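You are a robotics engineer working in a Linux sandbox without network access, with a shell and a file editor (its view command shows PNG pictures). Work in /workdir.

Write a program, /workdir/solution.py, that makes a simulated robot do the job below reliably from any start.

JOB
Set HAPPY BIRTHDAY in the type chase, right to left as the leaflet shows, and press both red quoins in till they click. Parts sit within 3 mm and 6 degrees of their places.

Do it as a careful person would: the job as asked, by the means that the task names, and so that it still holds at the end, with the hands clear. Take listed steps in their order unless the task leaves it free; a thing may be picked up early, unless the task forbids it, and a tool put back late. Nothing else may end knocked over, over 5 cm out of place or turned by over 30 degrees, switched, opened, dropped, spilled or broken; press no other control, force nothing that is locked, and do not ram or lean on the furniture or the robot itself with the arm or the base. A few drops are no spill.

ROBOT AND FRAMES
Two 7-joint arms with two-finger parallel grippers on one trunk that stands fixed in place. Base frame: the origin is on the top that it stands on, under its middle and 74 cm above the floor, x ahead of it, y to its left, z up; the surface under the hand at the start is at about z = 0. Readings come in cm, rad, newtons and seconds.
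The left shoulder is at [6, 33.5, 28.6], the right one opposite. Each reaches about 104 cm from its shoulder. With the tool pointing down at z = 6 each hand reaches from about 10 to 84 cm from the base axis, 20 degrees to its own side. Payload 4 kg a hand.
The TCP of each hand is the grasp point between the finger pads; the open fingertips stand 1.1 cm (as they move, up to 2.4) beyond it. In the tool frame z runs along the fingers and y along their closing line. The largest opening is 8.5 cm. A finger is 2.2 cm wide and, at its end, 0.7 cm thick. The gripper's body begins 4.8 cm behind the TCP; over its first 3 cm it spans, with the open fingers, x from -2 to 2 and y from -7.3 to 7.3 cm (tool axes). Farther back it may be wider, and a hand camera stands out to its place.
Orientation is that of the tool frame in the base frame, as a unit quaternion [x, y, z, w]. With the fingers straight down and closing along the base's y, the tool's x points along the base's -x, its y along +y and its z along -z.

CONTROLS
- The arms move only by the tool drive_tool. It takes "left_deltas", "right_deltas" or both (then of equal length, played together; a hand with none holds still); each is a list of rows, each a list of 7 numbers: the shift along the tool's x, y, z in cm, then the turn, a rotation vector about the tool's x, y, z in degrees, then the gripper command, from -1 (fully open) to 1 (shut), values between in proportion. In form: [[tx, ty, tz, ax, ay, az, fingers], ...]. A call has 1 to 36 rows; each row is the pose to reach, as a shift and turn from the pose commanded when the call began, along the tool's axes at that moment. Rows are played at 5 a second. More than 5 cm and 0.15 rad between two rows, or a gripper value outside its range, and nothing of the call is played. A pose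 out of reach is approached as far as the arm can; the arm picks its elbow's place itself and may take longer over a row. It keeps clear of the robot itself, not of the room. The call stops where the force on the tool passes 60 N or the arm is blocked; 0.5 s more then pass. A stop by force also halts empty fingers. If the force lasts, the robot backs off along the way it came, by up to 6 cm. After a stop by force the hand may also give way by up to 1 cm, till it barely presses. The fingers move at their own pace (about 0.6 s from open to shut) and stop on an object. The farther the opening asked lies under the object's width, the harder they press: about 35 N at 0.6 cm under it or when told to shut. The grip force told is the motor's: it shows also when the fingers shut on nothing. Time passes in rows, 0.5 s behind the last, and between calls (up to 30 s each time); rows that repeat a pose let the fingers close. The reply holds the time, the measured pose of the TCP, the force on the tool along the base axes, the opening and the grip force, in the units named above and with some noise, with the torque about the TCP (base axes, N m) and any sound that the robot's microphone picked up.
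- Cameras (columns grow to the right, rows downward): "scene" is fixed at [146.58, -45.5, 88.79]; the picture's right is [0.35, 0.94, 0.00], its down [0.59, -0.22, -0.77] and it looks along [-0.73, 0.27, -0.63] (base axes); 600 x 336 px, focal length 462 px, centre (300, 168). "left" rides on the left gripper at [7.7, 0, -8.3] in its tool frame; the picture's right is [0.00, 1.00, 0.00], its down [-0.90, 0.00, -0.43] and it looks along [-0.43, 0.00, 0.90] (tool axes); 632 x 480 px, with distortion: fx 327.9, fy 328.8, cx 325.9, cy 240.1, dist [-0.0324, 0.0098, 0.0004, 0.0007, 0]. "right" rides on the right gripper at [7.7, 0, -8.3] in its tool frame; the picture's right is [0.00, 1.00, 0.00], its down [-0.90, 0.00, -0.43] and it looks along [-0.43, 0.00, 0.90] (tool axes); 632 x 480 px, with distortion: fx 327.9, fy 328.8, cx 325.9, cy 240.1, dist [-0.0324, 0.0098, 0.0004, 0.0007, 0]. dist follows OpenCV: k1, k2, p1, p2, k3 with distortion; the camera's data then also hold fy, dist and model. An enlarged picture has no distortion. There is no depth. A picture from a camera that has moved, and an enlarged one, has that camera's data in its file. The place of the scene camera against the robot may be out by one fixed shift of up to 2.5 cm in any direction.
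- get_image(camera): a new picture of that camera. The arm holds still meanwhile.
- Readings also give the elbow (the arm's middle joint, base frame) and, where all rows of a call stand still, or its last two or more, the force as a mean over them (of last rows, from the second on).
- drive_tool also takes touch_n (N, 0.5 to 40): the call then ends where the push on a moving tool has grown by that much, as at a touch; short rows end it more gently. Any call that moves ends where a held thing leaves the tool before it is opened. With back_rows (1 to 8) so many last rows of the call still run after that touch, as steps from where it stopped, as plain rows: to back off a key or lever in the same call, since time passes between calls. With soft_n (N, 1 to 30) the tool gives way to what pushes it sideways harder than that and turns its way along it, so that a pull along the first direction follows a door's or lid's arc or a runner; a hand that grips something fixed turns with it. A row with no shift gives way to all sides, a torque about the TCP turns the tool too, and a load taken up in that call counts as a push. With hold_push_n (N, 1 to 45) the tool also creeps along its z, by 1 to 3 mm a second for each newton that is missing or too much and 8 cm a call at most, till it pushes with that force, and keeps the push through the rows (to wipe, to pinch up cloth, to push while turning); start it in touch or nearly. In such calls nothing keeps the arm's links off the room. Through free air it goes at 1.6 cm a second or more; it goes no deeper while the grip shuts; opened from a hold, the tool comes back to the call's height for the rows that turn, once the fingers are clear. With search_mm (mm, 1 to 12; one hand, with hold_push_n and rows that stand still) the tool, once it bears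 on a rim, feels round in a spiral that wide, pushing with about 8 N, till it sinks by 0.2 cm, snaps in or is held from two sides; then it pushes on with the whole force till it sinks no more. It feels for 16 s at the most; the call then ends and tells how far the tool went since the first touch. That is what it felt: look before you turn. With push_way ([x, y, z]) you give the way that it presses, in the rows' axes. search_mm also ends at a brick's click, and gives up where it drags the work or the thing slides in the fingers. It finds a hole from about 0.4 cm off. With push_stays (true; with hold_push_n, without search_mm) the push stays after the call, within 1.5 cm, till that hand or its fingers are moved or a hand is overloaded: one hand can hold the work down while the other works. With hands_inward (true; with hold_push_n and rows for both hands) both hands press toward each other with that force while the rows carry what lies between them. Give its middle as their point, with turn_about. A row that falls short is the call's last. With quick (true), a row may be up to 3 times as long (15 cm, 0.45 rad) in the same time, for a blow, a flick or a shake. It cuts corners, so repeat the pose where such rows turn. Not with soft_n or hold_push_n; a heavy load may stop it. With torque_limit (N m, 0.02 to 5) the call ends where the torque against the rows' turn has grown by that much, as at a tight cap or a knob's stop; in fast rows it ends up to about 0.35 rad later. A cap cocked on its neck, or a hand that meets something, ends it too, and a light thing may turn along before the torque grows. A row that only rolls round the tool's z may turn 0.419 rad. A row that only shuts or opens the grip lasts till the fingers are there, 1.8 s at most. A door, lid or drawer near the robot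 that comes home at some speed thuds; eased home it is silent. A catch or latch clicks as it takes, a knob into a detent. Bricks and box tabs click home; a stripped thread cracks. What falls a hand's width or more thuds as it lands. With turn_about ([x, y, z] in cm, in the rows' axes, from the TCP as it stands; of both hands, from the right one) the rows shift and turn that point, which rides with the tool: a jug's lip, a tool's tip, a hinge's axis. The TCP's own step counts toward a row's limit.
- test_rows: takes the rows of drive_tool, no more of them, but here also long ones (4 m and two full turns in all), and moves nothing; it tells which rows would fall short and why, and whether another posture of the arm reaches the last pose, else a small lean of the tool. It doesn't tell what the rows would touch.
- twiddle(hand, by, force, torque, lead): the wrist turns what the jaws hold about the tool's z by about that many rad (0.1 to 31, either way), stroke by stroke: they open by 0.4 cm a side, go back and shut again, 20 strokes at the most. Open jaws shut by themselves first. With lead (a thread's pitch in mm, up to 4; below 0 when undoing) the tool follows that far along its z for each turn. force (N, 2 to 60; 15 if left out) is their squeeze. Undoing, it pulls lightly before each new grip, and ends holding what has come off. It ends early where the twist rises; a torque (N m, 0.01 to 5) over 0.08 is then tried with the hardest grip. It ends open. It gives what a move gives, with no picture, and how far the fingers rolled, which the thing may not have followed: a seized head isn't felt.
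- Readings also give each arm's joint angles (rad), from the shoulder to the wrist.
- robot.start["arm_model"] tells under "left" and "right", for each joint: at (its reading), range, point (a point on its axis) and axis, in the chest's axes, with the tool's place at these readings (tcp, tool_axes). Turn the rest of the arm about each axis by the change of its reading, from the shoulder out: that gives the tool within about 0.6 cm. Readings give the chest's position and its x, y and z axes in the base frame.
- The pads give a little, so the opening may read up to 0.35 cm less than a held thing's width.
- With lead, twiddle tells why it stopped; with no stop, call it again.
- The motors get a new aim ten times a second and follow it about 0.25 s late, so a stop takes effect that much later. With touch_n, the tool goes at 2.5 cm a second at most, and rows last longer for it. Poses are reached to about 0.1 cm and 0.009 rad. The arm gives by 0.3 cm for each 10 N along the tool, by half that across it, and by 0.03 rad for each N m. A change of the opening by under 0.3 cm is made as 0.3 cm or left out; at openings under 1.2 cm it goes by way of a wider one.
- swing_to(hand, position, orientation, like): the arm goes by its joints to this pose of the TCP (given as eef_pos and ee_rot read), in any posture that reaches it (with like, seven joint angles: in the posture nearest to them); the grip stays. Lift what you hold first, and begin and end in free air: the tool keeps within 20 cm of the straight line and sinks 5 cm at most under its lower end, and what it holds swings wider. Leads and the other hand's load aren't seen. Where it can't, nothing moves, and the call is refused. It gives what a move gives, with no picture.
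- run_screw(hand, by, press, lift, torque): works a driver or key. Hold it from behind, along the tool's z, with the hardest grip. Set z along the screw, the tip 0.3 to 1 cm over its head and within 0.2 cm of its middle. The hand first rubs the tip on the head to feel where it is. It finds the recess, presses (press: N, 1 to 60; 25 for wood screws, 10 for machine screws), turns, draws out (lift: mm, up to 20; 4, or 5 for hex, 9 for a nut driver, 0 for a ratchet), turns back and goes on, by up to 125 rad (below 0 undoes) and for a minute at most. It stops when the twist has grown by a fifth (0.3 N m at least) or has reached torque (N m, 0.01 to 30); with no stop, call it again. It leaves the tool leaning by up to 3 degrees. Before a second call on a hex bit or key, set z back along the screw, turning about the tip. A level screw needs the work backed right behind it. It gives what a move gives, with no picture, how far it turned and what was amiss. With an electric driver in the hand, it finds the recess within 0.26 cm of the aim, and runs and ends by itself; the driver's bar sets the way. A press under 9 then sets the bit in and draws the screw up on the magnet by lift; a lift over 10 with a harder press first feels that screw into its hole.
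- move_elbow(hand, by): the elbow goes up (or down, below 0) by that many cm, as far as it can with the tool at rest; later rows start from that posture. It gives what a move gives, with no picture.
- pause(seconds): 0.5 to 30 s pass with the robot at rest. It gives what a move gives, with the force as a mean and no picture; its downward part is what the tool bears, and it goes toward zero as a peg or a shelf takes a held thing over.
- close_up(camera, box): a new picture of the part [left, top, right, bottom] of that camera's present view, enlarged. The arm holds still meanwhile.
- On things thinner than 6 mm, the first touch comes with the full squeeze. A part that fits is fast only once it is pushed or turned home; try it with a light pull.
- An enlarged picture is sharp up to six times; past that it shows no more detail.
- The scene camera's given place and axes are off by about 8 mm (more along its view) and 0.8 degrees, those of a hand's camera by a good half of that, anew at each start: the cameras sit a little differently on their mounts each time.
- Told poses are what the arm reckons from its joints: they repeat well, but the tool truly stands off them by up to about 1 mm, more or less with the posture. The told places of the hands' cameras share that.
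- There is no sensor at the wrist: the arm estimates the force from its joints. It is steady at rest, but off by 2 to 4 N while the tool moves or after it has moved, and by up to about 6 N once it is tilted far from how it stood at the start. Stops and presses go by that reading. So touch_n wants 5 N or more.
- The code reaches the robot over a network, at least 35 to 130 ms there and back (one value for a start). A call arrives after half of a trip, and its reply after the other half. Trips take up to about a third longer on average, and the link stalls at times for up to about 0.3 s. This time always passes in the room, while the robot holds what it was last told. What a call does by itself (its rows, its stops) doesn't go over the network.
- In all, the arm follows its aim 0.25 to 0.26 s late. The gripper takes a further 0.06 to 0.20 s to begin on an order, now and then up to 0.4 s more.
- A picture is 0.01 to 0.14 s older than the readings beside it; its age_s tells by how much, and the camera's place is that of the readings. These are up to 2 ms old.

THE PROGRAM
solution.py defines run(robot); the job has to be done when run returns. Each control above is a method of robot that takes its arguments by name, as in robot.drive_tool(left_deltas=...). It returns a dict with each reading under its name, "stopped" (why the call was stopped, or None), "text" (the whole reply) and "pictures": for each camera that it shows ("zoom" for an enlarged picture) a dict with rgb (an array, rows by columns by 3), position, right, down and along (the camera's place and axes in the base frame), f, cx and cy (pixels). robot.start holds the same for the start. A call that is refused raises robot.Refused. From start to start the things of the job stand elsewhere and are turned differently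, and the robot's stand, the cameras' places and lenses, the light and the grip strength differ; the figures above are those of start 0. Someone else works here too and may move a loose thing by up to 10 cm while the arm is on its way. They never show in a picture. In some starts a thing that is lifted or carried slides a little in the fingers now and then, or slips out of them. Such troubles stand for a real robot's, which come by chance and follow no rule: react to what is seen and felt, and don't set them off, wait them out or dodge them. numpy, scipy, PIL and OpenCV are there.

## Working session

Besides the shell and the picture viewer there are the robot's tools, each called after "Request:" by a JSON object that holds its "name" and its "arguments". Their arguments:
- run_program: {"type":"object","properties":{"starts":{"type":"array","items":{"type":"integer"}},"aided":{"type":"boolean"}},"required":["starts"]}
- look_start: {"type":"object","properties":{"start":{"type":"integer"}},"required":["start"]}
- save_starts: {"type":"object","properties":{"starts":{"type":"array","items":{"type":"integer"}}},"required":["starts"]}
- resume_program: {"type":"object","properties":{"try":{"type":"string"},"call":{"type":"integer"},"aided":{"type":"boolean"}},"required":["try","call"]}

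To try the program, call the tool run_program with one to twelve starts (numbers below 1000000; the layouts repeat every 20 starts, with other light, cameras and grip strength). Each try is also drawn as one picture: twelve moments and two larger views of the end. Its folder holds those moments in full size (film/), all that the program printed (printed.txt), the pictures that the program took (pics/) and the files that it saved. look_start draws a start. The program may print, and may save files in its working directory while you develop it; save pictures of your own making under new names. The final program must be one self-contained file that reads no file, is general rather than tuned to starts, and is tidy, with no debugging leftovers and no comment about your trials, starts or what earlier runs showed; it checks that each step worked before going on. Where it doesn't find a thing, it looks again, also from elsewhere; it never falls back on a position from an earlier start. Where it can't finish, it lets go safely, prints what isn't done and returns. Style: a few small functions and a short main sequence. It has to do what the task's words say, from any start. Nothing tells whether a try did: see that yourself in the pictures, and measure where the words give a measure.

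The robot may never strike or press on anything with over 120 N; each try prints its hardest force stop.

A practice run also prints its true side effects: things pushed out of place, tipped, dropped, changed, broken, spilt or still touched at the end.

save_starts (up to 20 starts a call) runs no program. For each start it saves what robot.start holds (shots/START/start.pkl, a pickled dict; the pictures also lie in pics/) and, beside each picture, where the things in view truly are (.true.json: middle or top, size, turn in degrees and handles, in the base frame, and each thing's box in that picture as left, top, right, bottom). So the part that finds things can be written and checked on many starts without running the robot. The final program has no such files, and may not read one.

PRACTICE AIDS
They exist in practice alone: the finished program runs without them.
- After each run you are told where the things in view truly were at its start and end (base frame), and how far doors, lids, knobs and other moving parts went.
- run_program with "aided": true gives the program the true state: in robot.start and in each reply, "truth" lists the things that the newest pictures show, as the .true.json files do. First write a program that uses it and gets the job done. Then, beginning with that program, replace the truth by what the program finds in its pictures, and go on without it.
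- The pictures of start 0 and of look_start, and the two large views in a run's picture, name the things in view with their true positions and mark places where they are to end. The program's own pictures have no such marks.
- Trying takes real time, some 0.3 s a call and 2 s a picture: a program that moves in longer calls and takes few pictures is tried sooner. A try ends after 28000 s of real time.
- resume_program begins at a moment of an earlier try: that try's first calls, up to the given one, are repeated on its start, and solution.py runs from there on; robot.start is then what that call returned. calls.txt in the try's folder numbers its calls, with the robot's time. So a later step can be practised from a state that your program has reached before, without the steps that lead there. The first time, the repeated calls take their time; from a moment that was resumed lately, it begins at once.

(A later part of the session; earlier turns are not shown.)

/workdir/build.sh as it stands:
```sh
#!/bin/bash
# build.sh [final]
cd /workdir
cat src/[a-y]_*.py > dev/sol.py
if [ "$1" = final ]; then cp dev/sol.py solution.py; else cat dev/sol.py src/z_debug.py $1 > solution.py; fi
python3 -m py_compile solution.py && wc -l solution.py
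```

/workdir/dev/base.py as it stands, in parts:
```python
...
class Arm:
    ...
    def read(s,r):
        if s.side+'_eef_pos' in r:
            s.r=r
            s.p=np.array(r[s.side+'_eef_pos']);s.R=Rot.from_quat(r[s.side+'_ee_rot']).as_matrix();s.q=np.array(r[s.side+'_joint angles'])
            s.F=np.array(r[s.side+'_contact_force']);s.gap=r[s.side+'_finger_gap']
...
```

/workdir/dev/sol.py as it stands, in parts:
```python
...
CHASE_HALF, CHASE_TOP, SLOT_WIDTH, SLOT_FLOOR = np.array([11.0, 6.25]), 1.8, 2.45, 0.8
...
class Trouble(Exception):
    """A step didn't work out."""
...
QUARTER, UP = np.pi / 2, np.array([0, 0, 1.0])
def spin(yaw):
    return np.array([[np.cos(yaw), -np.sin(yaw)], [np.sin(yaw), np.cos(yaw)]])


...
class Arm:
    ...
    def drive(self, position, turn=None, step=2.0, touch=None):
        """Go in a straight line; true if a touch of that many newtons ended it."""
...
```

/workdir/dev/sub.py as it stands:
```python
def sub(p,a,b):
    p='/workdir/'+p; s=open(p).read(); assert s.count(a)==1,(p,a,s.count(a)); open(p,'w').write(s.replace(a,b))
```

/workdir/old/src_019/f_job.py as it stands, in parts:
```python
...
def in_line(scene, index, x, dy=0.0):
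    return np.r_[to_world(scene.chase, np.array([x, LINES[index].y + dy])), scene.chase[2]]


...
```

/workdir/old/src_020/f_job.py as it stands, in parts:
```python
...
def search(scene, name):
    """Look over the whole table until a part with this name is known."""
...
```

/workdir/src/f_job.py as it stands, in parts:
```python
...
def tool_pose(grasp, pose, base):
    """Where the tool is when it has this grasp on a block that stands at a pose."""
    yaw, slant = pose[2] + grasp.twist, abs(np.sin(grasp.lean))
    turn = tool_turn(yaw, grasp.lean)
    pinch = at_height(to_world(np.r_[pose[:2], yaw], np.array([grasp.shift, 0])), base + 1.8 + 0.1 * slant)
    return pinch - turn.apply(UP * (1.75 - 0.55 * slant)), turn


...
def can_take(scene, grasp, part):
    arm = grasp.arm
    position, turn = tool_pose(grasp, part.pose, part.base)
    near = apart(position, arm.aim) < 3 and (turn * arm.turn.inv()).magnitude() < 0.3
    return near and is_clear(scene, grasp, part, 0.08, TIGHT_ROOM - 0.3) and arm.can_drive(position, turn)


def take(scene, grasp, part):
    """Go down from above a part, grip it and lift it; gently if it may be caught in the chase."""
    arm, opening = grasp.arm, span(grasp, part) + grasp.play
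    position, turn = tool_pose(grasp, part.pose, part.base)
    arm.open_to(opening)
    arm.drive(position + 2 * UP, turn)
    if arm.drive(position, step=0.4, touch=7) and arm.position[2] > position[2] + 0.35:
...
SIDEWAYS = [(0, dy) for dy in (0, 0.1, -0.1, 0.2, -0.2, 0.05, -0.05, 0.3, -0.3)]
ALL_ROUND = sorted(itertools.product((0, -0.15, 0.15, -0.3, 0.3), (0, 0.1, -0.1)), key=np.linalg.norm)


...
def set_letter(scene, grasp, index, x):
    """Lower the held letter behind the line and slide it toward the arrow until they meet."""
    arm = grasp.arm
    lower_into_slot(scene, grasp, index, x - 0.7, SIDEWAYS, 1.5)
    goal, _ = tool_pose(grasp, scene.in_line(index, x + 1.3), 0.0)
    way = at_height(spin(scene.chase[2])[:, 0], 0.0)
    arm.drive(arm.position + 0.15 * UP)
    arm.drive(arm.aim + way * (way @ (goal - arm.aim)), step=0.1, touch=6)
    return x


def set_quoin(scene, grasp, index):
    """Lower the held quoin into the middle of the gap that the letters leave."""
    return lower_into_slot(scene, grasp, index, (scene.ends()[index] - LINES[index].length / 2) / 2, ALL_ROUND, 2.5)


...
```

```bash
cd /workdir && dev/lg 025_start125 all | sed -n '330,560p' | grep -v " 7.05\] at\| 6.85\] at" | cut -c1-200; ls runs/025_start125*; dev/lg 025_start125 | grep "calibrate\|measure_chase" | cut -c1-200
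```

```text
[ 282  435.2   334]     drive r [42.    4.75  3.45] at [ 0.02  0.01 -0.01] F [0.7 0.  1.7] gap 3.79  
[ 283  436.4   334]     drive r [42.    4.75  8.35] at [-0.   -0.01  0.09] F [ 0.4 -0.1  0.4] gap 3.79  
[ 284  437.3   335]     drive r [42.    4.75  9.2 ] at [-0.02 -0.02 -0.01] F [0.  0.3 0.5] gap 3.79  
[ 284  437.3   335] > aim_camera  [31.77 -0.56  7.12] 26
[ 285  439.4   336]     swing r [29.15  3.97 17.01] err [-0.02 -0.    0.02] q [ 1.17  0.54  0.02  1.62  0.22  1.14 -2.3 ] gap 3.79 F [1.2 0.6 0.6]
[ 286  440.6   337]     drive r [29.15  3.97 17.01] at [ 0.03 -0.02  0.01] F [0.  0.4 0.7] gap 8.53  
[ 288  440.6   338] < read_block quoin[ 42.13   4.54 -90.4 ]b0.0m0.00 
[ 288  440.6   338] < measure_chase True [29.06 -5.06] 269.78 
[ 288  440.6   338]   verify A[ 31.84  -7.84 -90.47]b0.8m0.10 [-0.   -0.04 -0.  ]
[ 288  440.6   338]   verify P[ 31.82  -5.97 -88.66]b0.8m0.11 [-0.03 -0.03  0.03]
[ 288  440.6   338]   verify P[ 31.88  -4.33 -89.24]b0.8m0.10 [ 0.02 -0.05  0.02]
[ 288  440.6   338]   verify Y[ 31.88  -2.55 -90.27]b0.8m0.10 [ 0.01 -0.06 -0.  ]
[ 288  440.6   338] < look_down None None[42.27  4.64  0.  ]b0.0m1.00[2.96 2.4 ] TRUE [('p block', [31.8, -4.3, 2.0], -90.0, 0), ('y block', [31.8, -2.5, 2.0], -90.0, 0)]
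[ 288  440.6   338] > aim_camera  [29.09 -5.11  4.71] 26
[ 289  443.2   340]     swing r [26.47 -0.58 17.01] err [ 0.02 -0.02  0.02] q [ 1.19  0.44  0.02  1.8   0.23  1.06 -2.34] gap 8.53 F [-1.3  1.8  0.8]
[ 291  443.2   341] < read_block quoin[ 42.12   4.53 -90.22]b0.0m0.00 
[ 291  443.2   341] < measure_chase True [29.05 -5.08] 269.77 
[ 291  443.2   341]   verify H[ 31.81  -9.8  -90.38]b0.8m0.10 [-0.02 -0.07 -0.  ]
[ 291  443.2   341]   verify A[ 31.83  -7.86 -91.02]b0.8m0.10 [-0.01 -0.03 -0.01]
[ 291  443.2   341]   verify P[ 31.8   -5.97 -90.05]b0.8m0.17 [-0.04 -0.    0.  ]
[ 291  443.2   341]   verify P[ 31.86  -4.34 -89.63]b0.8m0.15 [ 0.01 -0.04  0.01]
[ 291  443.2   341]   verify Y[ 31.86  -2.55 -90.5 ]b0.8m0.08 [ 0.   -0.04 -0.  ]
[ 291  443.2   341] < look_down None None[42.1   4.67  0.  ]b0.0m1.00[2.72 2.64] TRUE [('p block', [31.8, -5.9, 2.0], -90.0, 0), ('p block', [31.8, -4.3, 2.0], -90.0, 0), ('a block', [31.8, -7.8, 2.0]
[ 291  443.2   341] > bring  quoin
[ 292  451.9   345]     swing r [ 24.05 -37.22   7.89] err [ 0.    0.01 -0.05] q [-0.25  0.59  0.    2.18 -0.01  0.93 -0.01] gap 8.53 F [-0.5 -0.1  0.5]
[ 293  453.8   346]     drive r [ 24.05 -37.22   7.89] at [ 0.02  0.02 -0.06] F [-0.4 -0.4  0.7] gap 4.12  
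[ 293  453.8   346] < hover_over (G(right tw270 ln-32 sh0.00 pl1.2 fetch) quoin[  23.3   -37.01 -105.43]b0.0m0.00) 
[ 295  453.8   348] < read_block quoin[  23.33  -36.96 -105.28]b0.0m0.01 
[ 296  453.8   348] > take  G(right tw270 ln-32 sh0.00 pl1.2 fetch) quoin[  23.33  -36.96 -105.28]b0.0m0.01
[ 297  455.5   348]     drive r [ 24.05 -37.22   7.89] at [ 0.02  0.02 -0.06] F [-0.2 -0.3  0.6] gap 3.12  
[ 298  456.5   349]     drive r [ 24.07 -37.17   5.09] at [ 0.07 -0.04  0.01] F [-1.   0.1  0.6] gap 3.12  
[ 299  458.4   350]     drive r [ 24.07 -37.17   3.09] at [-0.04 -0.03  0.01] F [-0.8 -0.7  1. ] gap 3.12  t7
[ 300  459.4   350]     drive r [ 24.07 -37.17   3.09] at [-0.04 -0.03  0.03] F [-0.6 -0.8  1.4] gap 2.0  
[ 301  460.6   351]     drive r [ 24.07 -37.17   7.89] at [-0.03 -0.02 -0.01] F [-0.9  0.5  0.2] gap 2.0  
[ 301  460.6   351] > put_down 
[ 302  462.6   353]     swing r [ 40.11 -30.98   7.89] err [ 0.04  0.02 -0.01] q [-0.17  0.76  0.01  1.74 -0.28  1.16 -0.31] gap 2.0 F [-1.6  0.  -1. ]
[ 303  463.4   354]     drive r [ 40.11 -30.98   6.09] at [ 0.    0.01 -0.07] F [-0.9 -0.2  1. ] gap 2.0  
[ 304  466.0   356]     drive r [ 40.11 -30.98   2.99] at [ 0.   -0.04  0.34] F [-0.4  0.8  1.6] gap 2.0 TOUCH t6
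[ 305  467.0   356]     drive r [ 40.11 -30.98   3.33] at [ 0.   -0.04 -0.  ] F [-0.4  0.6  1.1] gap 3.4  
[ 306  468.2   357]     drive r [ 40.11 -30.98   7.89] at [-0.02 -0.03  0.04] F [0.6 0.3 0. ] gap 3.4  
[ 306  468.2   357] > bring  quoin
[ 307  472.3   359]     swing r [ 39.65 -30.3    8.35] err [-0.02  0.    0.05] q [ 0.05  0.45 -0.03  2.17  0.02  0.53  0.8 ] gap 3.4 F [-0.1  0.5  0.7]
[ 308  473.4   359]     drive r [ 39.65 -30.3    8.35] at [-0.02 -0.01  0.04] F [-0.1  0.5  0.8] gap 4.61  
[ 308  473.4   359] < hover_over (G(right tw0 ln0 sh-0.25 pl1.1 direct) quoin[  39.5  -30.5 -128.2]b0.0m1.00) 
[ 310  473.4   361] < read_block quoin[  39.48  -30.52 -128.34]b0.0m0.01 
[ 311  473.4   361] > take  G(right tw0 ln0 sh-0.25 pl1.1 direct) quoin[  39.48  -30.52 -128.34]b0.0m0.01
[ 312  475.0   361]     drive r [ 39.65 -30.3    8.35] at [-0.02 -0.01  0.04] F [-0.1  0.6  0.7] gap 3.49  
[ 313  476.1   362]     drive r [ 39.63 -30.32   5.55] at [-0.02  0.03 -0.05] F [0.2 0.1 0.6] gap 3.49  
[ 314  477.9   363]     drive r [ 39.63 -30.32   3.55] at [ 0.02  0.01 -0.01] F [ 0.  -0.9  1.4] gap 3.49  t7
[ 315  479.1   363]     drive r [ 39.63 -30.32   3.55] at [ 0.01  0.01 -0.02] F [ 0.1 -0.9  1.7] gap 2.39  
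[ 316  480.4   365]     drive r [ 39.63 -30.32   8.35] at [-0.   -0.01  0.05] F [-0.9  0.2  0.3] gap 2.39  
[ 316  480.4   365] > set_part  G(right tw0 ln0 sh-0.25 pl1.1 direct)
[ 317  483.3   367]     swing r [31.87 -0.29  9.15] err [ 0.    0.05 -0.03] q [ 0.89  0.55 -0.02  1.91  0.01  0.68  0.66] gap 2.39 F [0.  0.  1.3]
[ 318  483.3   368] < measure_chase True [29.03 -5.09] 269.74 HELD quoin off [0.01 0.03 0.  ] yaw -90.0 tilt 0
[ 321  487.9   371]     drive r [31.86 -0.27  3.85] at [-0.02  0.02  1.23] F [ 0.4 -1.   2.5] gap 2.39 TOUCH t7
[ 325  493.2   375]     drive r [31.93 -0.27  3.85] at [-0.03  0.02  1.29] F [-0.6 -0.4  1.4] gap 2.39 TOUCH t7
[ 329  498.5   379]     drive r [31.81 -0.26  3.85] at [0.   0.01 1.19] F [-0.3  0.   1.9] gap 2.39 TOUCH t7
[ 333  504.0   383]     drive r [31.87 -0.11  3.85] at [-0.07 -0.04  1.22] F [-0.9  0.9  1.3] gap 2.39 TOUCH t7
[ 337  509.2   388]     drive r [31.89 -0.42  3.85] at [-0.04  0.08  1.27] F [0.9 1.4 1.7] gap 2.39 TOUCH t7
[ 341  513.2   391]     drive r [31.97 -0.17  3.85] at [-0.03  0.07  2.81] F [-0.3  0.   1.4] gap 2.39 TOUCH t7
[ 345  517.1   395]     drive r [31.74 -0.12  3.85] at [0.   0.02 2.8 ] F [-0.3  0.5  0.5] gap 2.39 TOUCH t7
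[ 349  521.0   398]     drive r [31.93 -0.41  3.85] at [-0.05 -0.    2.81] F [-0.5 -0.7  2.2] gap 2.39 TOUCH t7
[ 353  524.9   401]     drive r [31.76 -0.36  3.85] at [-0.06 -0.02  2.82] F [0.  0.1 1.1] gap 2.39 TOUCH t7
[ 357  529.4   405]     drive r [31.83  0.02  3.85] at [-0.07  0.03  2.3 ] F [-0.4 -0.5  0.3] gap 2.39 TOUCH t7
[ 361  533.2   408]     drive r [31.89 -0.61  3.85] at [0.01 0.01 2.8 ] F [-0.8 -0.4  1.8] gap 2.39 TOUCH t7
[ 365  538.2   413]     drive r [31.99  0.05  3.85] at [ 0.04 -0.02  1.42] F [-0.1  0.1  1.9] gap 2.39 TOUCH t7
[ 369  543.4   417]     drive r [31.7  -0.    3.85] at [-0.05 -0.06  1.29] F [-0.5 -0.4  0.3] gap 2.39 TOUCH t7
[ 373  547.5   421]     drive r [31.97 -0.55  3.85] at [-0.04  0.05  2.59] F [0.3 0.9 0.3] gap 2.39 TOUCH t7
[ 377  551.8   425]     drive r [31.8  -0.62  3.85] at [0.06 0.14 2.5 ] F [-0.9  0.9  1.4] gap 2.39 TOUCH t7
[ 378  552.7   426] TROUBLE the part didn't go into the slot [31.81 -0.7   7.03]
[ 379  553.7   427]     drive r [31.8  -0.62  9.2 ] at [0.01 0.01 0.07] F [ 0.   0.8 -0.1] gap 2.39  
[ 379  553.7   427] > put_down 
[ 380  555.7   428]     swing r [ 42.   -10.25   8.35] err [ 0.04 -0.04 -0.02] q [ 0.56  0.58 -0.    1.89  0.    0.68  1.01] gap 2.39 F [-0.9  1.   0.9]
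[ 381  556.6   429]     drive r [ 42.   -10.25   6.55] at [-0.02  0.02  0.01] F [0.2 0.6 0.4] gap 2.39  
[ 382  558.8   431]     drive r [ 42.   -10.25   3.45] at [ 0.02 -0.01  0.1 ] F [-0.1 -1.2  3.7] gap 2.39  t6
[ 383  560.0   432]     drive r [ 42.   -10.25   3.45] at [ 0.01 -0.03 -0.01] F [ 0.1 -0.6  2.1] gap 3.79  
[ 384  561.3   432]     drive r [ 42.   -10.25   8.35] at [-0.01  0.    0.05] F [0.4 0.7 0.1] gap 3.79  
[ 385  562.1   433]     drive r [ 42.   -10.25   9.2 ] at [-0.01  0.   -0.01] F [0.5 0.2 0.2] gap 3.79  
[ 385  562.1   433] > aim_camera  [31.81 -0.7   7.03] 26
[ 386  564.3   434]     swing r [31.81 -5.93 17.01] err [-0.02  0.06  0.03] q [ 0.61  0.25 -0.03  2.12 -0.34  0.65  1.19] gap 3.79 F [0.6 0.7 0.3]
[ 387  565.7   435]     drive r [31.81 -5.93 17.01] at [0.02 0.03 0.  ] F [0.5 0.  0.9] gap 8.53  
[ 389  565.7   436] < read_block quoin[42.06  4.52 89.55]b0.0m0.00 
[ 390  565.7   437] < read_block quoin[ 41.97 -10.35 -81.95]b0.0m0.26 
[ 390  565.7   437] < measure_chase True [29.02 -5.09] 269.76 
[ 390  565.7   437]   verify A[ 31.82  -7.87 -90.18]b0.8m0.10 [ 0.02 -0.04  0.  ]
[ 390  565.7   437]   verify P[ 31.79  -6.01 -89.28]b0.8m0.15 [-0.03 -0.03  0.02]
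[ 390  565.7   437]   verify P[ 31.82  -4.35 -89.17]b0.8m0.13 [ 0.   -0.03  0.02]
[ 390  565.7   437]   verify Y[ 31.81  -2.39 -89.84]b0.8m0.16 [-0.02  0.14  0.01]
[ 390  565.7   437] < look_down None None[42.23  4.6  90.  ]b0.0m1.00[2.32 2.96] None[ 42.23 -10.81  90.  ]b0.0m1.00[2.48 2.96] TRUE [('p block', [31.8, -4.3, 2.0], -90.0, 0), ('y block', [31.8, -2.3,
[ 390  565.7   437] > aim_camera  [29.03 -5.09  4.71] 26
[ 391  568.4   439]     swing r [ 29.03 -10.32  17.01] err [ 0.03 -0.05 -0.03] q [ 0.53  0.15 -0.04  2.25 -0.37  0.63  1.29] gap 8.53 F [-0.2 -0.1  1.3]
[ 393  568.4   440] < read_block quoin[ 42.04 -10.64  89.63]b0.0m0.01 
[ 394  568.4   441] < read_block quoin[ 42.1    4.47 -90.23]b0.0m0.00 
[ 394  568.4   441] < measure_chase True [29.04 -5.12] 269.74 
[ 394  568.4   441]   verify H[ 31.83  -9.83 -90.41]b0.8m0.12 [ 0.02 -0.05 -0.  ]
[ 394  568.4   441]   verify A[ 31.85  -7.9  -91.36]b0.8m0.11 [ 0.03 -0.03 -0.02]
[ 394  568.4   441]   verify P[ 31.82  -6.03 -89.03]b0.8m0.13 [-0.01 -0.02  0.02]
[ 394  568.4   441]   verify P[ 31.83  -4.36 -90.05]b0.8m0.13 [-0.01 -0.02  0.  ]
[ 394  568.4   441]   verify Y[ 31.81  -2.42 -90.3 ]b0.8m0.08 [-0.04  0.13 -0.  ]
[ 394  568.4   441] < look_down None None[42.04  4.62  0.  ]b0.0m1.00[2.72 2.56] None[ 42.04 -10.75   0.  ]b0.0m1.00[2.72 2.32] TRUE [('p block', [31.8, -5.9, 2.0], -90.0, 0), ('p block', [31.8, -4.3,
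[ 394  568.4   441] > seek 
[ 394  568.4   441] > aim_camera  [ 42.04 -10.75  -0.  ] 26
[ 395  571.7   443]     swing r [ 42.04 -15.98  17.01] err [ 0.03 -0.01 -0.02] q [ 0.27  0.34  0.03  1.97 -0.37  0.8   1.59] gap 8.53 F [-1.3  0.4  0.4]
[ 397  571.7   444] < read_block quoin[ 42.1  -10.55 -90.21]b0.0m0.01 
[ 397  571.7   444] < look_down None[ 42.12 -10.55   0.  ]b0.0m1.00 None[42.04  4.62  0.  ]b0.0m1.00[2.72 2.56] None[ 42.12 -10.55   0.  ]b0.0m1.00[2.56 2.16] TRUE [('red quoin', [42.1, -10.5, 1.0], -
[ 397  571.7   444] > pick_up_stray  None[ 42.12 -10.55   0.  ]b0.0m1.00
[ 397  571.7   444] > aim_camera  [ 42.12 -10.55  -0.  ] 22
[ 397  571.7   444] > aim_camera  [ 42.12 -10.55  -0.  ] 22
[ 397  571.7   444] > aim_camera  [ 42.12 -10.55  -0.  ] 22
[ 398  576.1   446]     swing r [42.12 -6.7  13.52] err [0.01 0.01 0.03] q [ 0.82  0.73 -0.02  1.46  0.32  1.3   0.59] gap 8.53 F [-0.6 -0.4  1. ]
[ 399  576.1   447] > aim_camera  [ 42.12 -10.55  -0.  ] 22
[ 400  579.6   448]     swing r [ 38.27 -10.55  13.52] err [-0.07  0.01  0.02] q [0.88 0.32 0.01 2.29 0.99 0.41 1.37] gap 8.53 F [1.3 0.  1.5]
[ 401  579.6   449] > aim_camera  [ 42.12 -10.55  -0.  ] 22
[ 402  588.0   453]     swing r [ 42.12 -14.4   13.52] err [-0.03 -0.03  0.08] q [ 0.16  0.43  0.03  2.07 -0.73  0.71 -1.13] gap 8.53 F [-0.1 -0.3 -0.4]
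[ 403  588.0   453] ATTITUDE 3 [0. 0. 1.] [('red quoin', [42.1, -10.5, 1.0], -90.0, 0)]
[ 403  588.0   453] > bring  quoin
[ 404  591.8   455]     swing r [ 42.12 -10.8    8.35] err [-0.03  0.    0.  ] q [ 0.56  0.57  0.03  1.9  -0.03  0.67 -2.07] gap 8.53 F [-0.7  0.6 -0.2]
[ 405  593.0   455]     drive r [ 42.12 -10.8    8.35] at [-0.03 -0.03 -0.01] F [-0.7  0.7 -0.1] gap 4.52  
[ 405  593.0   455] < hover_over (G(right tw0 ln0 sh-0.25 pl1.1 direct) quoin[ 42.12 -10.55  90.85]b0.0m0.00) 
[ 407  593.0   457] < read_block quoin[ 42.13 -10.55  89.57]b0.0m0.00 
[ 408  593.0   457] > take  G(right tw0 ln0 sh-0.25 pl1.1 direct) quoin[ 42.13 -10.55  89.57]b0.0m0.00
[ 409  594.9   457]     drive r [ 42.12 -10.8    8.35] at [-0.03 -0.03 -0.01] F [-0.6  0.7 -0.2] gap 3.44  
[ 410  595.9   458]     drive r [ 42.13 -10.8    5.55] at [ 0.01 -0.03 -0.05] F [-0.6  0.1  0.3] gap 3.4  
[ 411  597.6   459]     drive r [ 42.13 -10.8    3.55] at [-0.02 -0.02 -0.01] F [-0.5  0.3  1.6] gap 3.4  t7
[ 412  598.8   459]     drive r [ 42.13 -10.8    3.55] at [-0.03 -0.03 -0.02] F [-0.4  0.3  1.9] gap 2.39  
[ 413  600.0   460]     drive r [ 42.13 -10.8    8.35] at [-0.03  0.03 -0.02] F [ 0.  -0.4  0.5] gap 2.39  
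[ 413  600.0   460] > set_part  G(right tw0 ln0 sh-0.25 pl1.1 direct)
[ 414  608.8   467]     swing r [31.86 -0.33  9.15] err [ 0.06 -0.01  0.02] q [ 0.87  0.55 -0.04  1.91  0.03  0.68  0.64] gap 2.39 F [-0.3  0.8 -1.1]
[ 415  608.8   468] < measure_chase True [29.04 -5.08] 269.76 HELD quoin off [ 0.01 -0.02  0.05] yaw 90.0 tilt 0
[ 418  614.0   473]     drive r [31.82 -0.26  3.85] at [-0.03  0.08  0.61] F [-1.7  0.9  1.9] gap 2.39 TOUCH t7
[ 418  614.0   473] < lower_into_slot -4.59 asked -4.59 sideways -0.03
[ 419  615.0   474]     drive r [31.82 -0.26  4.46] at [-0.02  0.05 -0.02] F [-1.5  0.4  1.5] gap 3.4  
[ 420  616.2   475]     drive r [31.82 -0.26  9.26] at [-0.01  0.02  0.03] F [-1.9 -0.3  0.5] gap 3.4  
[ 421  616.2   475] > press_quoin  0
[ 422  617.8   476]     drive r [31.82 -0.26  9.26] at [ 0.    0.03 -0.  ] F [-1.2  0.1  0.3] gap 0.0  
[ 423  618.9   477]     drive r [31.86 -0.02  6.3 ] at [-0.01  0.01 -0.02] F [-0.7  0.1  1. ] gap 0.0  
[ 424  620.7   478]     drive r [31.86 -0.02  4.7 ] at [ 0.01 -0.03  0.67] F [-0.2 -0.6  2.1] gap 0.0 TOUCH t6
[ 425  621.6   479]     drive r [31.86 -0.02  5.17] at [ 0.02 -0.    0.19] F [-0.6 -0.8  5.6] gap 0.0  
[ 426  622.4   480]     drive r [31.86 -0.02  4.97] at [0.03 0.01 0.38] F [-1.5 -2.2 10. ] gap 0.0  
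[ 427  623.2   480]     drive r [31.86 -0.02  4.77] at [0.03 0.01 0.57] F [-2.2 -3.2 14.5] gap 0.0  
[ 428  624.1   481]     drive r [31.86 -0.02  4.57] at [0.04 0.02 0.76] F [-3.  -4.1 18.8] gap 0.0  
[ 429  624.9   482]   TEXT drive_tool ['heard: snap']
[ 429  624.9   482]     drive r [31.86 -0.02  4.37] at [0.02 0.02 0.88] F [-3.4 -4.7 21.4] gap 0.0  
[ 430  626.1   483]     drive r [31.86 -0.02 10.1 ] at [ 0.   -0.02  0.03] F [-1.3  0.4  0.1] gap 0.0  
[ 430  626.1   483] < set_part None ends [-5.59  8.08]
[ 430  626.1   483] > bring  B
[ 431  630.6   486]     swing r [ 42.54 -19.33   8.35] err [ 0.    0.01 -0.  ] q [ 0.34  0.52 -0.02  2.01  0.02  0.61  1.86] gap 0.0 F [-1.1  0.8  1.3]
[ 432  631.8   486]     drive r [ 42.54 -19.33   8.35] at [-0.01 -0.   -0.01] F [-1.   0.8  1.4] gap 4.63  
[ 432  631.8   486] < hover_over (G(right tw180 ln0 sh0.37 pl1.1 direct) B[ 42.31 -19.04 128.22]b0.0m0.04) 
[ 434  631.8   488] < read_block B[ 42.24 -19.06 127.96]b0.0m0.04 
[ 435  631.8   488] > take  G(right tw180 ln0 sh0.37 pl1.1 direct) B[ 42.24 -19.06 127.96]b0.0m0.04
[ 436  633.7   488]     drive r [ 42.54 -19.33   8.35] at [-0.01 -0.   -0.01] F [-1.1  0.8  1.3] gap 3.56  
[ 437  634.7   489]     drive r [ 42.47 -19.35   5.55] at [-0.01  0.05 -0.04] F [-1.2  0.1  0.6] gap 3.56  
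[ 438  636.6   490]     drive r [ 42.47 -19.35   3.55] at [ 0.03  0.01 -0.05] F [-0.4 -0.7  0.5] gap 3.56  t7
[ 439  637.8   491]     drive r [ 42.47 -19.35   3.55] at [ 0.03  0.01 -0.03] F [-0.4 -0.7  0.6] gap 2.39  
[ 440  639.0   492]     drive r [ 42.47 -19.35   8.35] at [-0.05  0.03  0.03] F [-0.7 -0.1  0.2] gap 2.39  
[ 440  639.0   492] > set_part  G(right tw180 ln0 sh0.37 pl1.1 direct)
[ 441  652.0   502]     swing r [ 26.21 -11.9    9.15] err [-0.02 -0.01 -0.02] q [ 0.84  0.36  0.04  2.31 -0.02  0.48 -2.35] gap 2.39 F [-1.1  0.5  0.1]
[ 442  652.0   503] < measure_chase True [29.11 -5.12] 269.69 HELD B off [-0.02 -0.11  0.06] yaw -90.0 tilt 0
[ 443  653.2   504]     drive r [ 26.24 -11.24   6.05] at [-0.04  0.06 -0.02] F [-1.  0.  1.] gap 2.39  
[ 444  654.1   505]     drive r [ 26.28 -11.29   5.85] at [-0.03 -0.04  0.02] F [-1.  -0.4  0.4] gap 2.39  
[ 445  655.7   506]     drive r [ 26.28 -11.29   3.85] at [-0.02 -0.03  1.46] F [-0.7  0.2  0.8] gap 2.39 TOUCH t7
[ 446  656.6   507]     drive r [ 26.28 -11.29   6.05] at [-0.01 -0.02 -0.01] F [-1.   0.8 -0.3] gap 2.39  
[ 447  657.4   507]     drive r [ 26.34 -11.24   6.05] at [ 0.03 -0.    0.04] F [-0.8  0.1  0.2] gap 2.39  
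[ 448  658.3   508]     drive r [ 26.31 -11.23   5.85] at [ 0.   -0.03  0.01] F [-0.5  0.7  0.5] gap 2.39  
[ 449  659.9   509]     drive r [ 26.31 -11.23   3.85] at [0.04 0.04 1.47] F [-0.5  0.4  0.9] gap 2.39 TOUCH t7
[ 450  660.8   510]     drive r [ 26.31 -11.23   6.05] at [-0.01 -0.07  0.02] F [-0.7 -0.2  0.5] gap 2.39  
[ 451  661.6   511]     drive r [ 26.14 -11.24   6.05] at [-0.03  0.01 -0.03] F [ 0.5 -0.4 -0.5] gap 2.39  
[ 452  662.4   511]     drive r [ 26.17 -11.24   5.85] at [-0.01 -0.01 -0.02] F [-0.3 -0.3  0.5] gap 2.39  
[ 453  664.9   513]     drive r [ 26.17 -11.24   3.85] at [0.   0.03 0.48] F [-0.4  0.1  2.2] gap 2.39 TOUCH t7
[ 453  664.9   513] < lower_into_slot 6.50 asked 6.50 sideways -0.12
[ 454  665.8   514]     drive r [ 26.17 -11.21   4.48] at [ 0.   -0.02 -0.01] F [-0.7  0.5  1.8] gap 2.39  
[ 455  668.7   516]     drive r [ 26.16 -13.24   4.48] at [0.01 1.36 0.04] F [-0.5  1.2  0.8] gap 2.39 TOUCH t6
[ 456  669.7   517]     drive r [ 26.17 -11.88   4.48] at [-0.02 -0.02  0.03] F [-0.3  0.7  1.8] gap 3.4  
[ 457  670.9   517]     drive r [ 26.17 -11.88   9.28] at [-0.04 -0.04  0.03] F [ 0.3  0.7 -0.5] gap 3.4  
[ 458  670.9   518]   verify B[ 26.31 -12.27 -90.36]b0.8m0.08 [ 0.04  0.04 -0.  ]
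[ 458  670.9   518] < set_part None ends [-5.59  6.28]
[ 458  670.9   518] > bring  I
[ 459  686.1   525]     swing r [ 38. -28.  44.] err [ 0.02 -0.03  0.01] q [ 0.12  0.03 -0.04  1.4   0.    1.71  2.59] gap 3.4 F [-0.6  0.   0.1]
[ 460  690.7   527]     swing l [33.34 34.97  8.35] err [-0.02 -0.   -0.03] q [-0.08  0.36 -0.01  2.37  0.01  0.41  2.24] gap 3.4 F [-1.2 -0.3  0.2]
[ 461  691.7   528]     drive l [33.34 34.97  8.35] at [-0.01 -0.   -0.03] F [-1.3  0.   0.9] gap 4.61  
[ 461  691.7   528] < hover_over (G(left tw0 ln0 sh-0.75 pl1.1 direct) I[33.76 35.59 55.49]b0.0m0.06) 
[ 463  691.7   529] < read_block I[33.74 35.59 55.27]b0.0m0.04 
[ 464  691.7   529] > take  G(left tw0 ln0 sh-0.75 pl1.1 direct) I[33.74 35.59 55.27]b0.0m0.04
calls.txt
film
film.png
log.txt
pics
printed.txt
solution.py
state277.pkl
state378.pkl
[  10   24.4    14] > calibrate  right
[  19   47.7    27] < calibrate None [29.07 -5.1   4.71] [ 0.13 -0.31  0.16] [0.37 0.25 0.13]
[  19   47.7    27] > calibrate  left
[  28   89.4    48] < calibrate None [28.91 -5.1   4.71] [-0.21  0.13  0.52] [-0.27 -0.18  0.24]
[  63  136.7    91] < measure_chase True [28.9 -5.1] 269.94 HELD H off [ 0.09  0.04 -0.02] yaw -90.0 tilt 0
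[  98  182.7   124] < measure_chase True [28.92 -5.09] 269.91 HELD A off [ 0.1  -0.01 -0.29] yaw -90.0 tilt 0
[ 118  211.4   147] < measure_chase True [28.92 -5.07] 269.94 HELD P off [-0.08  0.03 -0.3 ] yaw -90.0 tilt 1
[ 161  269.4   196] < measure_chase True [28.91 -5.12] 269.89 HELD P off [0.13 0.03 0.06] yaw -90.0 tilt 0
[ 181  293.3   215] < measure_chase True [28.91 -5.09] 269.95 HELD Y off [0.   0.02 0.05] yaw -90.0 tilt 0
[ 217  352.7   263] < measure_chase True [29.09 -5.11] 269.73 HELD quoin off [ 0.15 -0.05 -0.01] yaw 90.0 tilt 0
[ 288  440.6   338] < measure_chase True [29.06 -5.06] 269.78 
[ 291  443.2   341] < measure_chase True [29.05 -5.08] 269.77 
[ 318  483.3   368] < measure_chase True [29.03 -5.09] 269.74 HELD quoin off [0.01 0.03 0.  ] yaw -90.0 tilt 0
[ 390  565.7   437] < measure_chase True [29.02 -5.09] 269.76 
[ 394  568.4   441] < measure_chase True [29.04 -5.12] 269.74 
[ 415  608.8   468] < measure_chase True [29.04 -5.08] 269.76 HELD quoin off [ 0.01 -0.02  0.05] yaw 90.0 tilt 0
[ 442  652.0   503] < measure_chase True [29.11 -5.12] 269.69 HELD B off [-0.02 -0.11  0.06] yaw -90.0 tilt 0
[ 471  714.0   546] < measure_chase True [28.91 -5.11] 269.94 HELD I off [ 0.07 -0.03  0.06] yaw -90.0 tilt 0
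[ 507  782.0   591] < measure_chase True [29.11 -5.12] 269.73 HELD R off [ 0.19 -0.03 -0.02] yaw -90.0 tilt 0
[ 543  850.5   638] < measure_chase True [28.92 -5.16] 269.98 HELD T off [-0.06  0.03  0.06] yaw -91.0 tilt 0
[ 571  911.3   680] < measure_chase True [29.08 -5.11] 269.72 HELD H off [-0.09 -0.07 -0.02] yaw -90.0 tilt 0
[ 591  941.2   701] < measure_chase True [29.05 -5.12] 269.82 HELD D off [ 0.01 -0.02  0.02] yaw -90.0 tilt 0
[ 611  971.5   722] < measure_chase True [29.09 -5.13] 269.76 HELD A off [ 0.15 -0.07  0.02] yaw -90.0 tilt 0
[ 631  994.9   739] < measure_chase True [29.06 -5.15] 269.75 HELD Y off [ 0.14 -0.07 -0.02] yaw -90.0 tilt 0
[ 667 1066.8   782] < measure_chase True [28.9  -5.09] 269.94 HELD quoin off [ 0.02 -0.07 -0.01] yaw 90.0 tilt 0
```

```bash
cd /workdir && cat > dev/ins.py <<'EOF'
import re, glob, sys, numpy as np, collections
pat = re.compile(r"drive (\w) \[([^\]]*)\] at \[([^\]]*)\] F \[([^\]]*)\] gap (\S+) ?(TOUCH)? ?(t\d+)?")
rows=[]; E=[]
for f in sorted(glob.glob("runs/0[12][0-9]_*/log.txt")):
    if int(f[5:8]) < int(sys.argv[1]): continue
    L = open(f).read().split("\n")
    for i,l in enumerate(L):
        if "measure_chase" in l and "HELD" in l and "none" not in l:
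            name = l.split("HELD ")[1].split()[0]
            tries=[]; d=[]
            for m in L[i+1:]:
                if "lower_into_slot" in m or "TROUBLE" in m: end=m; break
                g = pat.search(m)
                if g:
                    aim, at = (np.array(g.group(k).split(), float) for k in (2,3))
                    d.append((aim, at, g.group(7)))
                    if g.group(7)=="t7":
                        tries.append(round(aim[2]+at[2],2))
                        E.append(np.r_[d[-3][1][:2], d[-2][1][:2], at[:2], (d[-2][0]-d[-3][0])[:2]])
            rows.append((name=="quoin", len(tries), "ok" if "lower_into" in end else "FAIL", f[5:17], tries, end[20:90], l.split("HELD ")[1][:40]))
for q in (False, True):
    print("quoin" if q else "letters", sorted(collections.Counter((r[1], r[2]) for r in rows if r[0]==q).items()))
for r in rows:
    if r[0] and r[1]>1 or r[1]>3: print(r)
E=np.array(E); print(len(E))
e1,e2,e3,c=E[:,0:2].ravel(),E[:,2:4].ravel(),E[:,4:6].ravel(),E[:,6:8].ravel()
print("std e1",e1.std(),"e2",e2.std(),"e3",e3.std(),"corr e1,e3",np.corrcoef(e1,e3)[0,1], "final err with corr", (e3+c).std(), "after 2nd", (e2+c).std())
EOF
python3 dev/ins.py 19
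```

```text
letters [((1, 'ok'), 373), ((2, 'ok'), 12), ((3, 'ok'), 16)]
quoin [((1, 'ok'), 27), ((2, 'ok'), 2), ((3, 'ok'), 6), ((4, 'ok'), 6), ((5, 'ok'), 4), ((6, 'ok'), 1), ((7, 'ok'), 1), ((15, 'FAIL'), 4)]
(True, 3, 'ok', '019_start0/l', [np.float64(6.18), np.float64(6.19), np.float64(4.45)], '< lower_into_slot -4.59 asked -4.59 sideways -0.06', 'quoin off [0.01 0.05 0.02] yaw 0.0 tilt ')
(True, 2, 'ok', '019_start10/', [np.float64(6.24), np.float64(4.98)], '< lower_into_slot -4.56 asked -4.56 sideways -0.01', 'quoin off [ 0.01 -0.03  0.  ] yaw 180.0 ')
(True, 3, 'ok', '019_start12/', [np.float64(6.12), np.float64(5.02), np.float64(4.49)], '< lower_into_slot -6.98 asked -6.98 sideways -0.01', 'quoin off [ 0.16 -0.    0.04] yaw 0.0 ti')
(True, 5, 'ok', '019_start13/', [np.float64(5.1), np.float64(5.11), np.float64(5.11), np.float64(5.24), np.float64(4.51)], '< lower_into_slot -4.48 asked -4.63 sideways -0.00', 'quoin off [ 0.03  0.01 -0.07] yaw 90.0 t')
(True, 4, 'ok', '019_start13/', [np.float64(5.02), np.float64(5.15), np.float64(6.12), np.float64(4.45)], '< lower_into_slot -7.15 asked -7.00 sideways -0.06', 'quoin off [ 0.02 -0.01  0.04] yaw 90.0 t')
(True, 4, 'ok', '019_start14/', [np.float64(6.35), np.float64(6.2), np.float64(5.13), np.float64(4.49)], '< lower_into_slot -4.74 asked -4.59 sideways -0.15', 'quoin off [-0.11  0.   -0.08] yaw 0.0 ti')
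(True, 4, 'ok', '019_start16/', [np.float64(6.2), np.float64(6.23), np.float64(6.2), np.float64(4.47)], '< lower_into_slot -7.16 asked -7.01 sideways 0.16', 'quoin off [-0.12 -0.08  0.  ] yaw -90.0 ')
(True, 7, 'ok', '019_start17/', [np.float64(6.23), np.float64(5.28), np.float64(6.15), np.float64(5.09), np.float64(6.44), np.float64(5.16), np.float64(4.48)], '< lower_into_slot -4.74 asked -4.59 sideways -0.09', 'quoin off [-0.03  0.02 -0.01] yaw -180.0')
(True, 2, 'ok', '019_start17/', [np.float64(5.01), np.float64(4.47)], '< lower_into_slot -7.01 asked -7.01 sideways 0.13', 'quoin off [-0.01  0.01 -0.04] yaw -180.0')
(True, 3, 'ok', '019_start4/l', [np.float64(5.07), np.float64(5.07), np.float64(4.48)], '< lower_into_slot -4.57 asked -4.57 sideways -0.18', 'quoin off [ 0.11 -0.01 -0.02] yaw 90.0 t')
(True, 4, 'ok', '019_start7/l', [np.float64(6.3), np.float64(6.24), np.float64(6.42), np.float64(4.5)], '< lower_into_slot -4.74 asked -4.59 sideways 0.11', 'quoin off [ 0.01 -0.06 -0.01] yaw 0.0 ti')
(True, 5, 'ok', '019_start8/l', [np.float64(5.06), np.float64(5.11), np.float64(5.15), np.float64(5.34), np.float64(4.47)], '< lower_into_slot -6.86 asked -7.01 sideways -0.06', 'quoin off [ 0.11 -0.01 -0.05] yaw 180.0 ')
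(True, 4, 'ok', '020_start1/l', [np.float64(6.42), np.float64(6.25), np.float64(6.33), np.float64(4.52)], '< lower_into_slot -4.71 asked -4.56 sideways -0.06', 'quoin off [ 0.08  0.04 -0.04] yaw 180.0 ')
(True, 5, 'ok', '020_start19/', [np.float64(5.04), np.float64(5.08), np.float64(5.09), np.float64(5.22), np.float64(4.47)], '< lower_into_slot -4.45 asked -4.60 sideways 0.01', 'quoin off [ 0.08 -0.05  0.05] yaw 0.0 ti')
(True, 15, 'FAIL', '022_start10/', [np.float64(6.47), np.float64(6.43), np.float64(6.45), np.float64(5.31), np.float64(6.65), np.float64(5.31), np.float64(5.3), np.float64(6.6), np.float64(6.62), np.float64(5.3), np.float64(6.62), np.float64(5.29), np.float64(5.3), np.float64(6.62), np.float64(6.62)], "TROUBLE the part didn't go into the slot [50.44 -3.44  7.04]", 'quoin off [0.1  0.11 0.02] yaw 0.0 tilt ')
(True, 15, 'FAIL', '022_start18/', [np.float64(6.55), np.float64(6.49), np.float64(6.4), np.float64(5.37), np.float64(6.64), np.float64(6.24), np.float64(6.13), np.float64(6.68), np.float64(6.68), np.float64(6.69), np.float64(6.69), np.float64(6.67), np.float64(6.68), np.float64(6.66), np.float64(6.65)], "TROUBLE the part didn't go into the slot [50.5  -3.35  7.09]", 'quoin off [ 0.22  0.08 -0.08] yaw 163.0 ')
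(True, 3, 'ok', '024_start111', [np.float64(5.04), np.float64(5.11), np.float64(4.5)], '< lower_into_slot -7.04 asked -7.04 sideways -0.14', 'quoin off [ 0.2   0.06 -0.02] yaw -90.0 ')
(True, 3, 'ok', '025_start124', [np.float64(5.05), np.float64(5.04), np.float64(4.88)], '< lower_into_slot -7.06 asked -7.06 sideways -0.15', 'quoin off [-0.05  0.06  0.05] yaw -90.0 ')
(True, 15, 'FAIL', '025_start125', [np.float64(5.16), np.float64(5.23), np.float64(5.11), np.float64(5.19), np.float64(5.02), np.float64(5.17), np.float64(5.19), np.float64(5.12), np.float64(5.0), np.float64(5.3), np.float64(6.21), np.float64(5.26), np.float64(5.3), np.float64(6.64), np.float64(6.35)], "TROUBLE the part didn't go into the slot [31.77 -0.56  7.12]", 'quoin off [ 0.15 -0.05 -0.01] yaw 90.0 t')
(True, 15, 'FAIL', '025_start125', [np.float64(5.08), np.float64(5.14), np.float64(5.04), np.float64(5.07), np.float64(5.12), np.float64(6.66), np.float64(6.65), np.float64(6.66), np.float64(6.67), np.float64(6.15), np.float64(6.65), np.float64(5.27), np.float64(5.14), np.float64(6.44), np.float64(6.35)], "TROUBLE the part didn't go into the slot [31.81 -0.7   7.03]", 'quoin off [0.01 0.03 0.  ] yaw -90.0 til')
(True, 5, 'ok', '025_start126', [np.float64(5.1), np.float64(5.08), np.float64(5.04), np.float64(5.16), np.float64(4.52)], '< lower_into_slot -6.84 asked -6.99 sideways 0.08', 'quoin off [-0.15  0.08 -0.04] yaw 180.0 ')
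(True, 6, 'ok', '025_start128', [np.float64(6.36), np.float64(6.18), np.float64(6.21), np.float64(5.04), np.float64(6.41), np.float64(4.48)], '< lower_into_slot -4.77 asked -4.62 sideways 0.17', 'quoin off [ 0.15 -0.05 -0.03] yaw 0.0 ti')
(True, 4, 'ok', '025_start128', [np.float64(6.19), np.float64(6.15), np.float64(5.13), np.float64(4.53)], '< lower_into_slot -7.18 asked -7.03 sideways 0.13', 'quoin off [-0.16  0.01 -0.1 ] yaw 180.0 ')
(True, 3, 'ok', '025_start136', [np.float64(5.15), np.float64(5.15), np.float64(4.54)], '< lower_into_slot -7.04 asked -7.04 sideways -0.15', 'quoin off [ 0.08 -0.   -0.09] yaw -90.0 ')
611
std e1 0.03173951983520107 e2 0.03296474688909955 e3 0.03682476450246424 corr e1,e3 0.11276792845585086 final err with corr 0.045308985158782546 after 2nd 0.045053189817175744
```

```bash
cd /workdir && python3 - <<'EOF'
exec(open('dev/sub.py').read())
sub('src/f_job.py', '''ALL_ROUND = sorted(itertools.product((0, -0.15, 0.15, -0.3, 0.3), (0, 0.1, -0.1)), key=np.linalg.norm)
''', '''ALL_ROUND = sorted(itertools.product((0, -0.1, 0.1, -0.2, 0.2, -0.3, 0.3), (0, 0.1, -0.1, 0.2, -0.2)), key=np.linalg.norm)
''')
sub('src/f_job.py', '''    arm = grasp.arm
    for dx, dy in nudges:
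        seat, turn = tool_pose(grasp, scene.in_line(index, x + dx, arm.sideways + dy), SLOT_FLOOR)
        arm.drive(seat + (above + 0.2) * UP, turn)
        arm.drive(seat + above * UP + np.r_[(seat - arm.position)[:2], 0])
        arm.drive(np.r_[arm.aim[:2], seat[2] - 0.5], step=0.25, touch=7)
        if arm.position[2] < seat[2] + 0.65:
            arm.sideways += dy + spin(scene.chase[2])[:, 1] @ (arm.position - seat)[:2] / 2
            return x + dx
        arm.drive(np.r_[arm.aim[:2], seat[2] + above + 0.2])
    raise Trouble("the part didn't go into the slot")
''', '''    arm, on_letter = grasp.arm, np.inf
    for dx, dy in nudges:
        if dx >= on_letter:
            continue
        seat, turn = tool_pose(grasp, scene.in_line(index, x + dx, arm.sideways + dy), SLOT_FLOOR)
        arm.drive(seat + above * UP, turn)
        arm.drive(seat - 0.5 * UP, step=0.25, touch=7)
        short = arm.position - seat
        if short[2] < 0.58:
            arm.sideways += dy + spin(scene.chase[2])[:, 1] @ short[:2] / 2
            return x + dx
        if short[2] > 1.5:
            on_letter = dx
        arm.drive(seat + above * UP)
    raise Trouble("the part didn't go into the slot")
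''')
sub('src/f_job.py', "SIDEWAYS, 1.5)", "SIDEWAYS, 1.7)")
sub('src/f_job.py', "ALL_ROUND, 2.5)", "ALL_ROUND, 2.7)")
EOF
cat > dev/ins2.py <<'EOF'
exec(open('dev/ins.py').read().split("for q in")[0])
ok=np.array([r[4][-1] for r in rows if r[2]=="ok"]); print(np.sort(ok)[-25:], np.sort(ok)[:5])
for r in rows:
    if r[2]=="ok" and r[4][-1]>4.7: print(r)
bad=np.array([t for r in rows for t in (r[4][:-1] if r[2]=="ok" else r[4])]); print(np.sort(bad))
EOF
python3 dev/ins2.py 19 | sed 's/np.float64//g'
```

```text
[4.54 4.54 4.54 4.55 4.55 4.56 4.56 4.58 4.59 4.6  4.61 4.62 4.63 4.64
 4.65 4.65 4.66 4.67 4.68 4.68 4.68 4.7  4.82 4.88 4.98] [4.25 4.27 4.29 4.29 4.29]
(True, 2, 'ok', '019_start10/', [(6.24), (4.98)], '< lower_into_slot -4.56 asked -4.56 sideways -0.01', 'quoin off [ 0.01 -0.03  0.  ] yaw 180.0 ')
(True, 3, 'ok', '025_start124', [(5.05), (5.04), (4.88)], '< lower_into_slot -7.06 asked -7.06 sideways -0.15', 'quoin off [-0.05  0.06  0.05] yaw -90.0 ')
(True, 1, 'ok', '025_start127', [(4.82)], '< lower_into_slot -4.60 asked -4.60 sideways 0.05', 'quoin off [ 0.06  0.01 -0.07] yaw 180.0 ')
[5.   5.01 5.02 5.02 5.02 5.04 5.04 5.04 5.04 5.04 5.04 5.05 5.06 5.07
 5.07 5.07 5.08 5.08 5.08 5.09 5.09 5.1  5.1  5.11 5.11 5.11 5.11 5.11
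 5.12 5.12 5.13 5.13 5.14 5.14 5.15 5.15 5.15 5.15 5.16 5.16 5.16 5.17
 5.18 5.18 5.19 5.19 5.2  5.2  5.2  5.21 5.22 5.22 5.22 5.23 5.23 5.24
 5.24 5.24 5.25 5.25 5.25 5.25 5.25 5.26 5.26 5.26 5.27 5.27 5.27 5.28
 5.28 5.29 5.29 5.3  5.3  5.3  5.3  5.3  5.31 5.31 5.31 5.31 5.31 5.31
 5.32 5.32 5.32 5.33 5.34 5.34 5.34 5.34 5.34 5.34 5.34 5.35 5.35 5.37
 5.37 5.37 5.38 5.38 5.39 5.49 6.12 6.12 6.13 6.15 6.15 6.15 6.18 6.18
 6.19 6.19 6.2  6.2  6.2  6.21 6.21 6.23 6.23 6.24 6.24 6.24 6.25 6.3
 6.33 6.35 6.35 6.35 6.36 6.4  6.41 6.42 6.42 6.43 6.44 6.44 6.45 6.47
 6.49 6.55 6.6  6.62 6.62 6.62 6.62 6.64 6.64 6.65 6.65 6.65 6.65 6.66
 6.66 6.66 6.67 6.67 6.68 6.68 6.68 6.69 6.69]
```

```bash
cd /workdir && ./build.sh
```

```text
1342 solution.py
```

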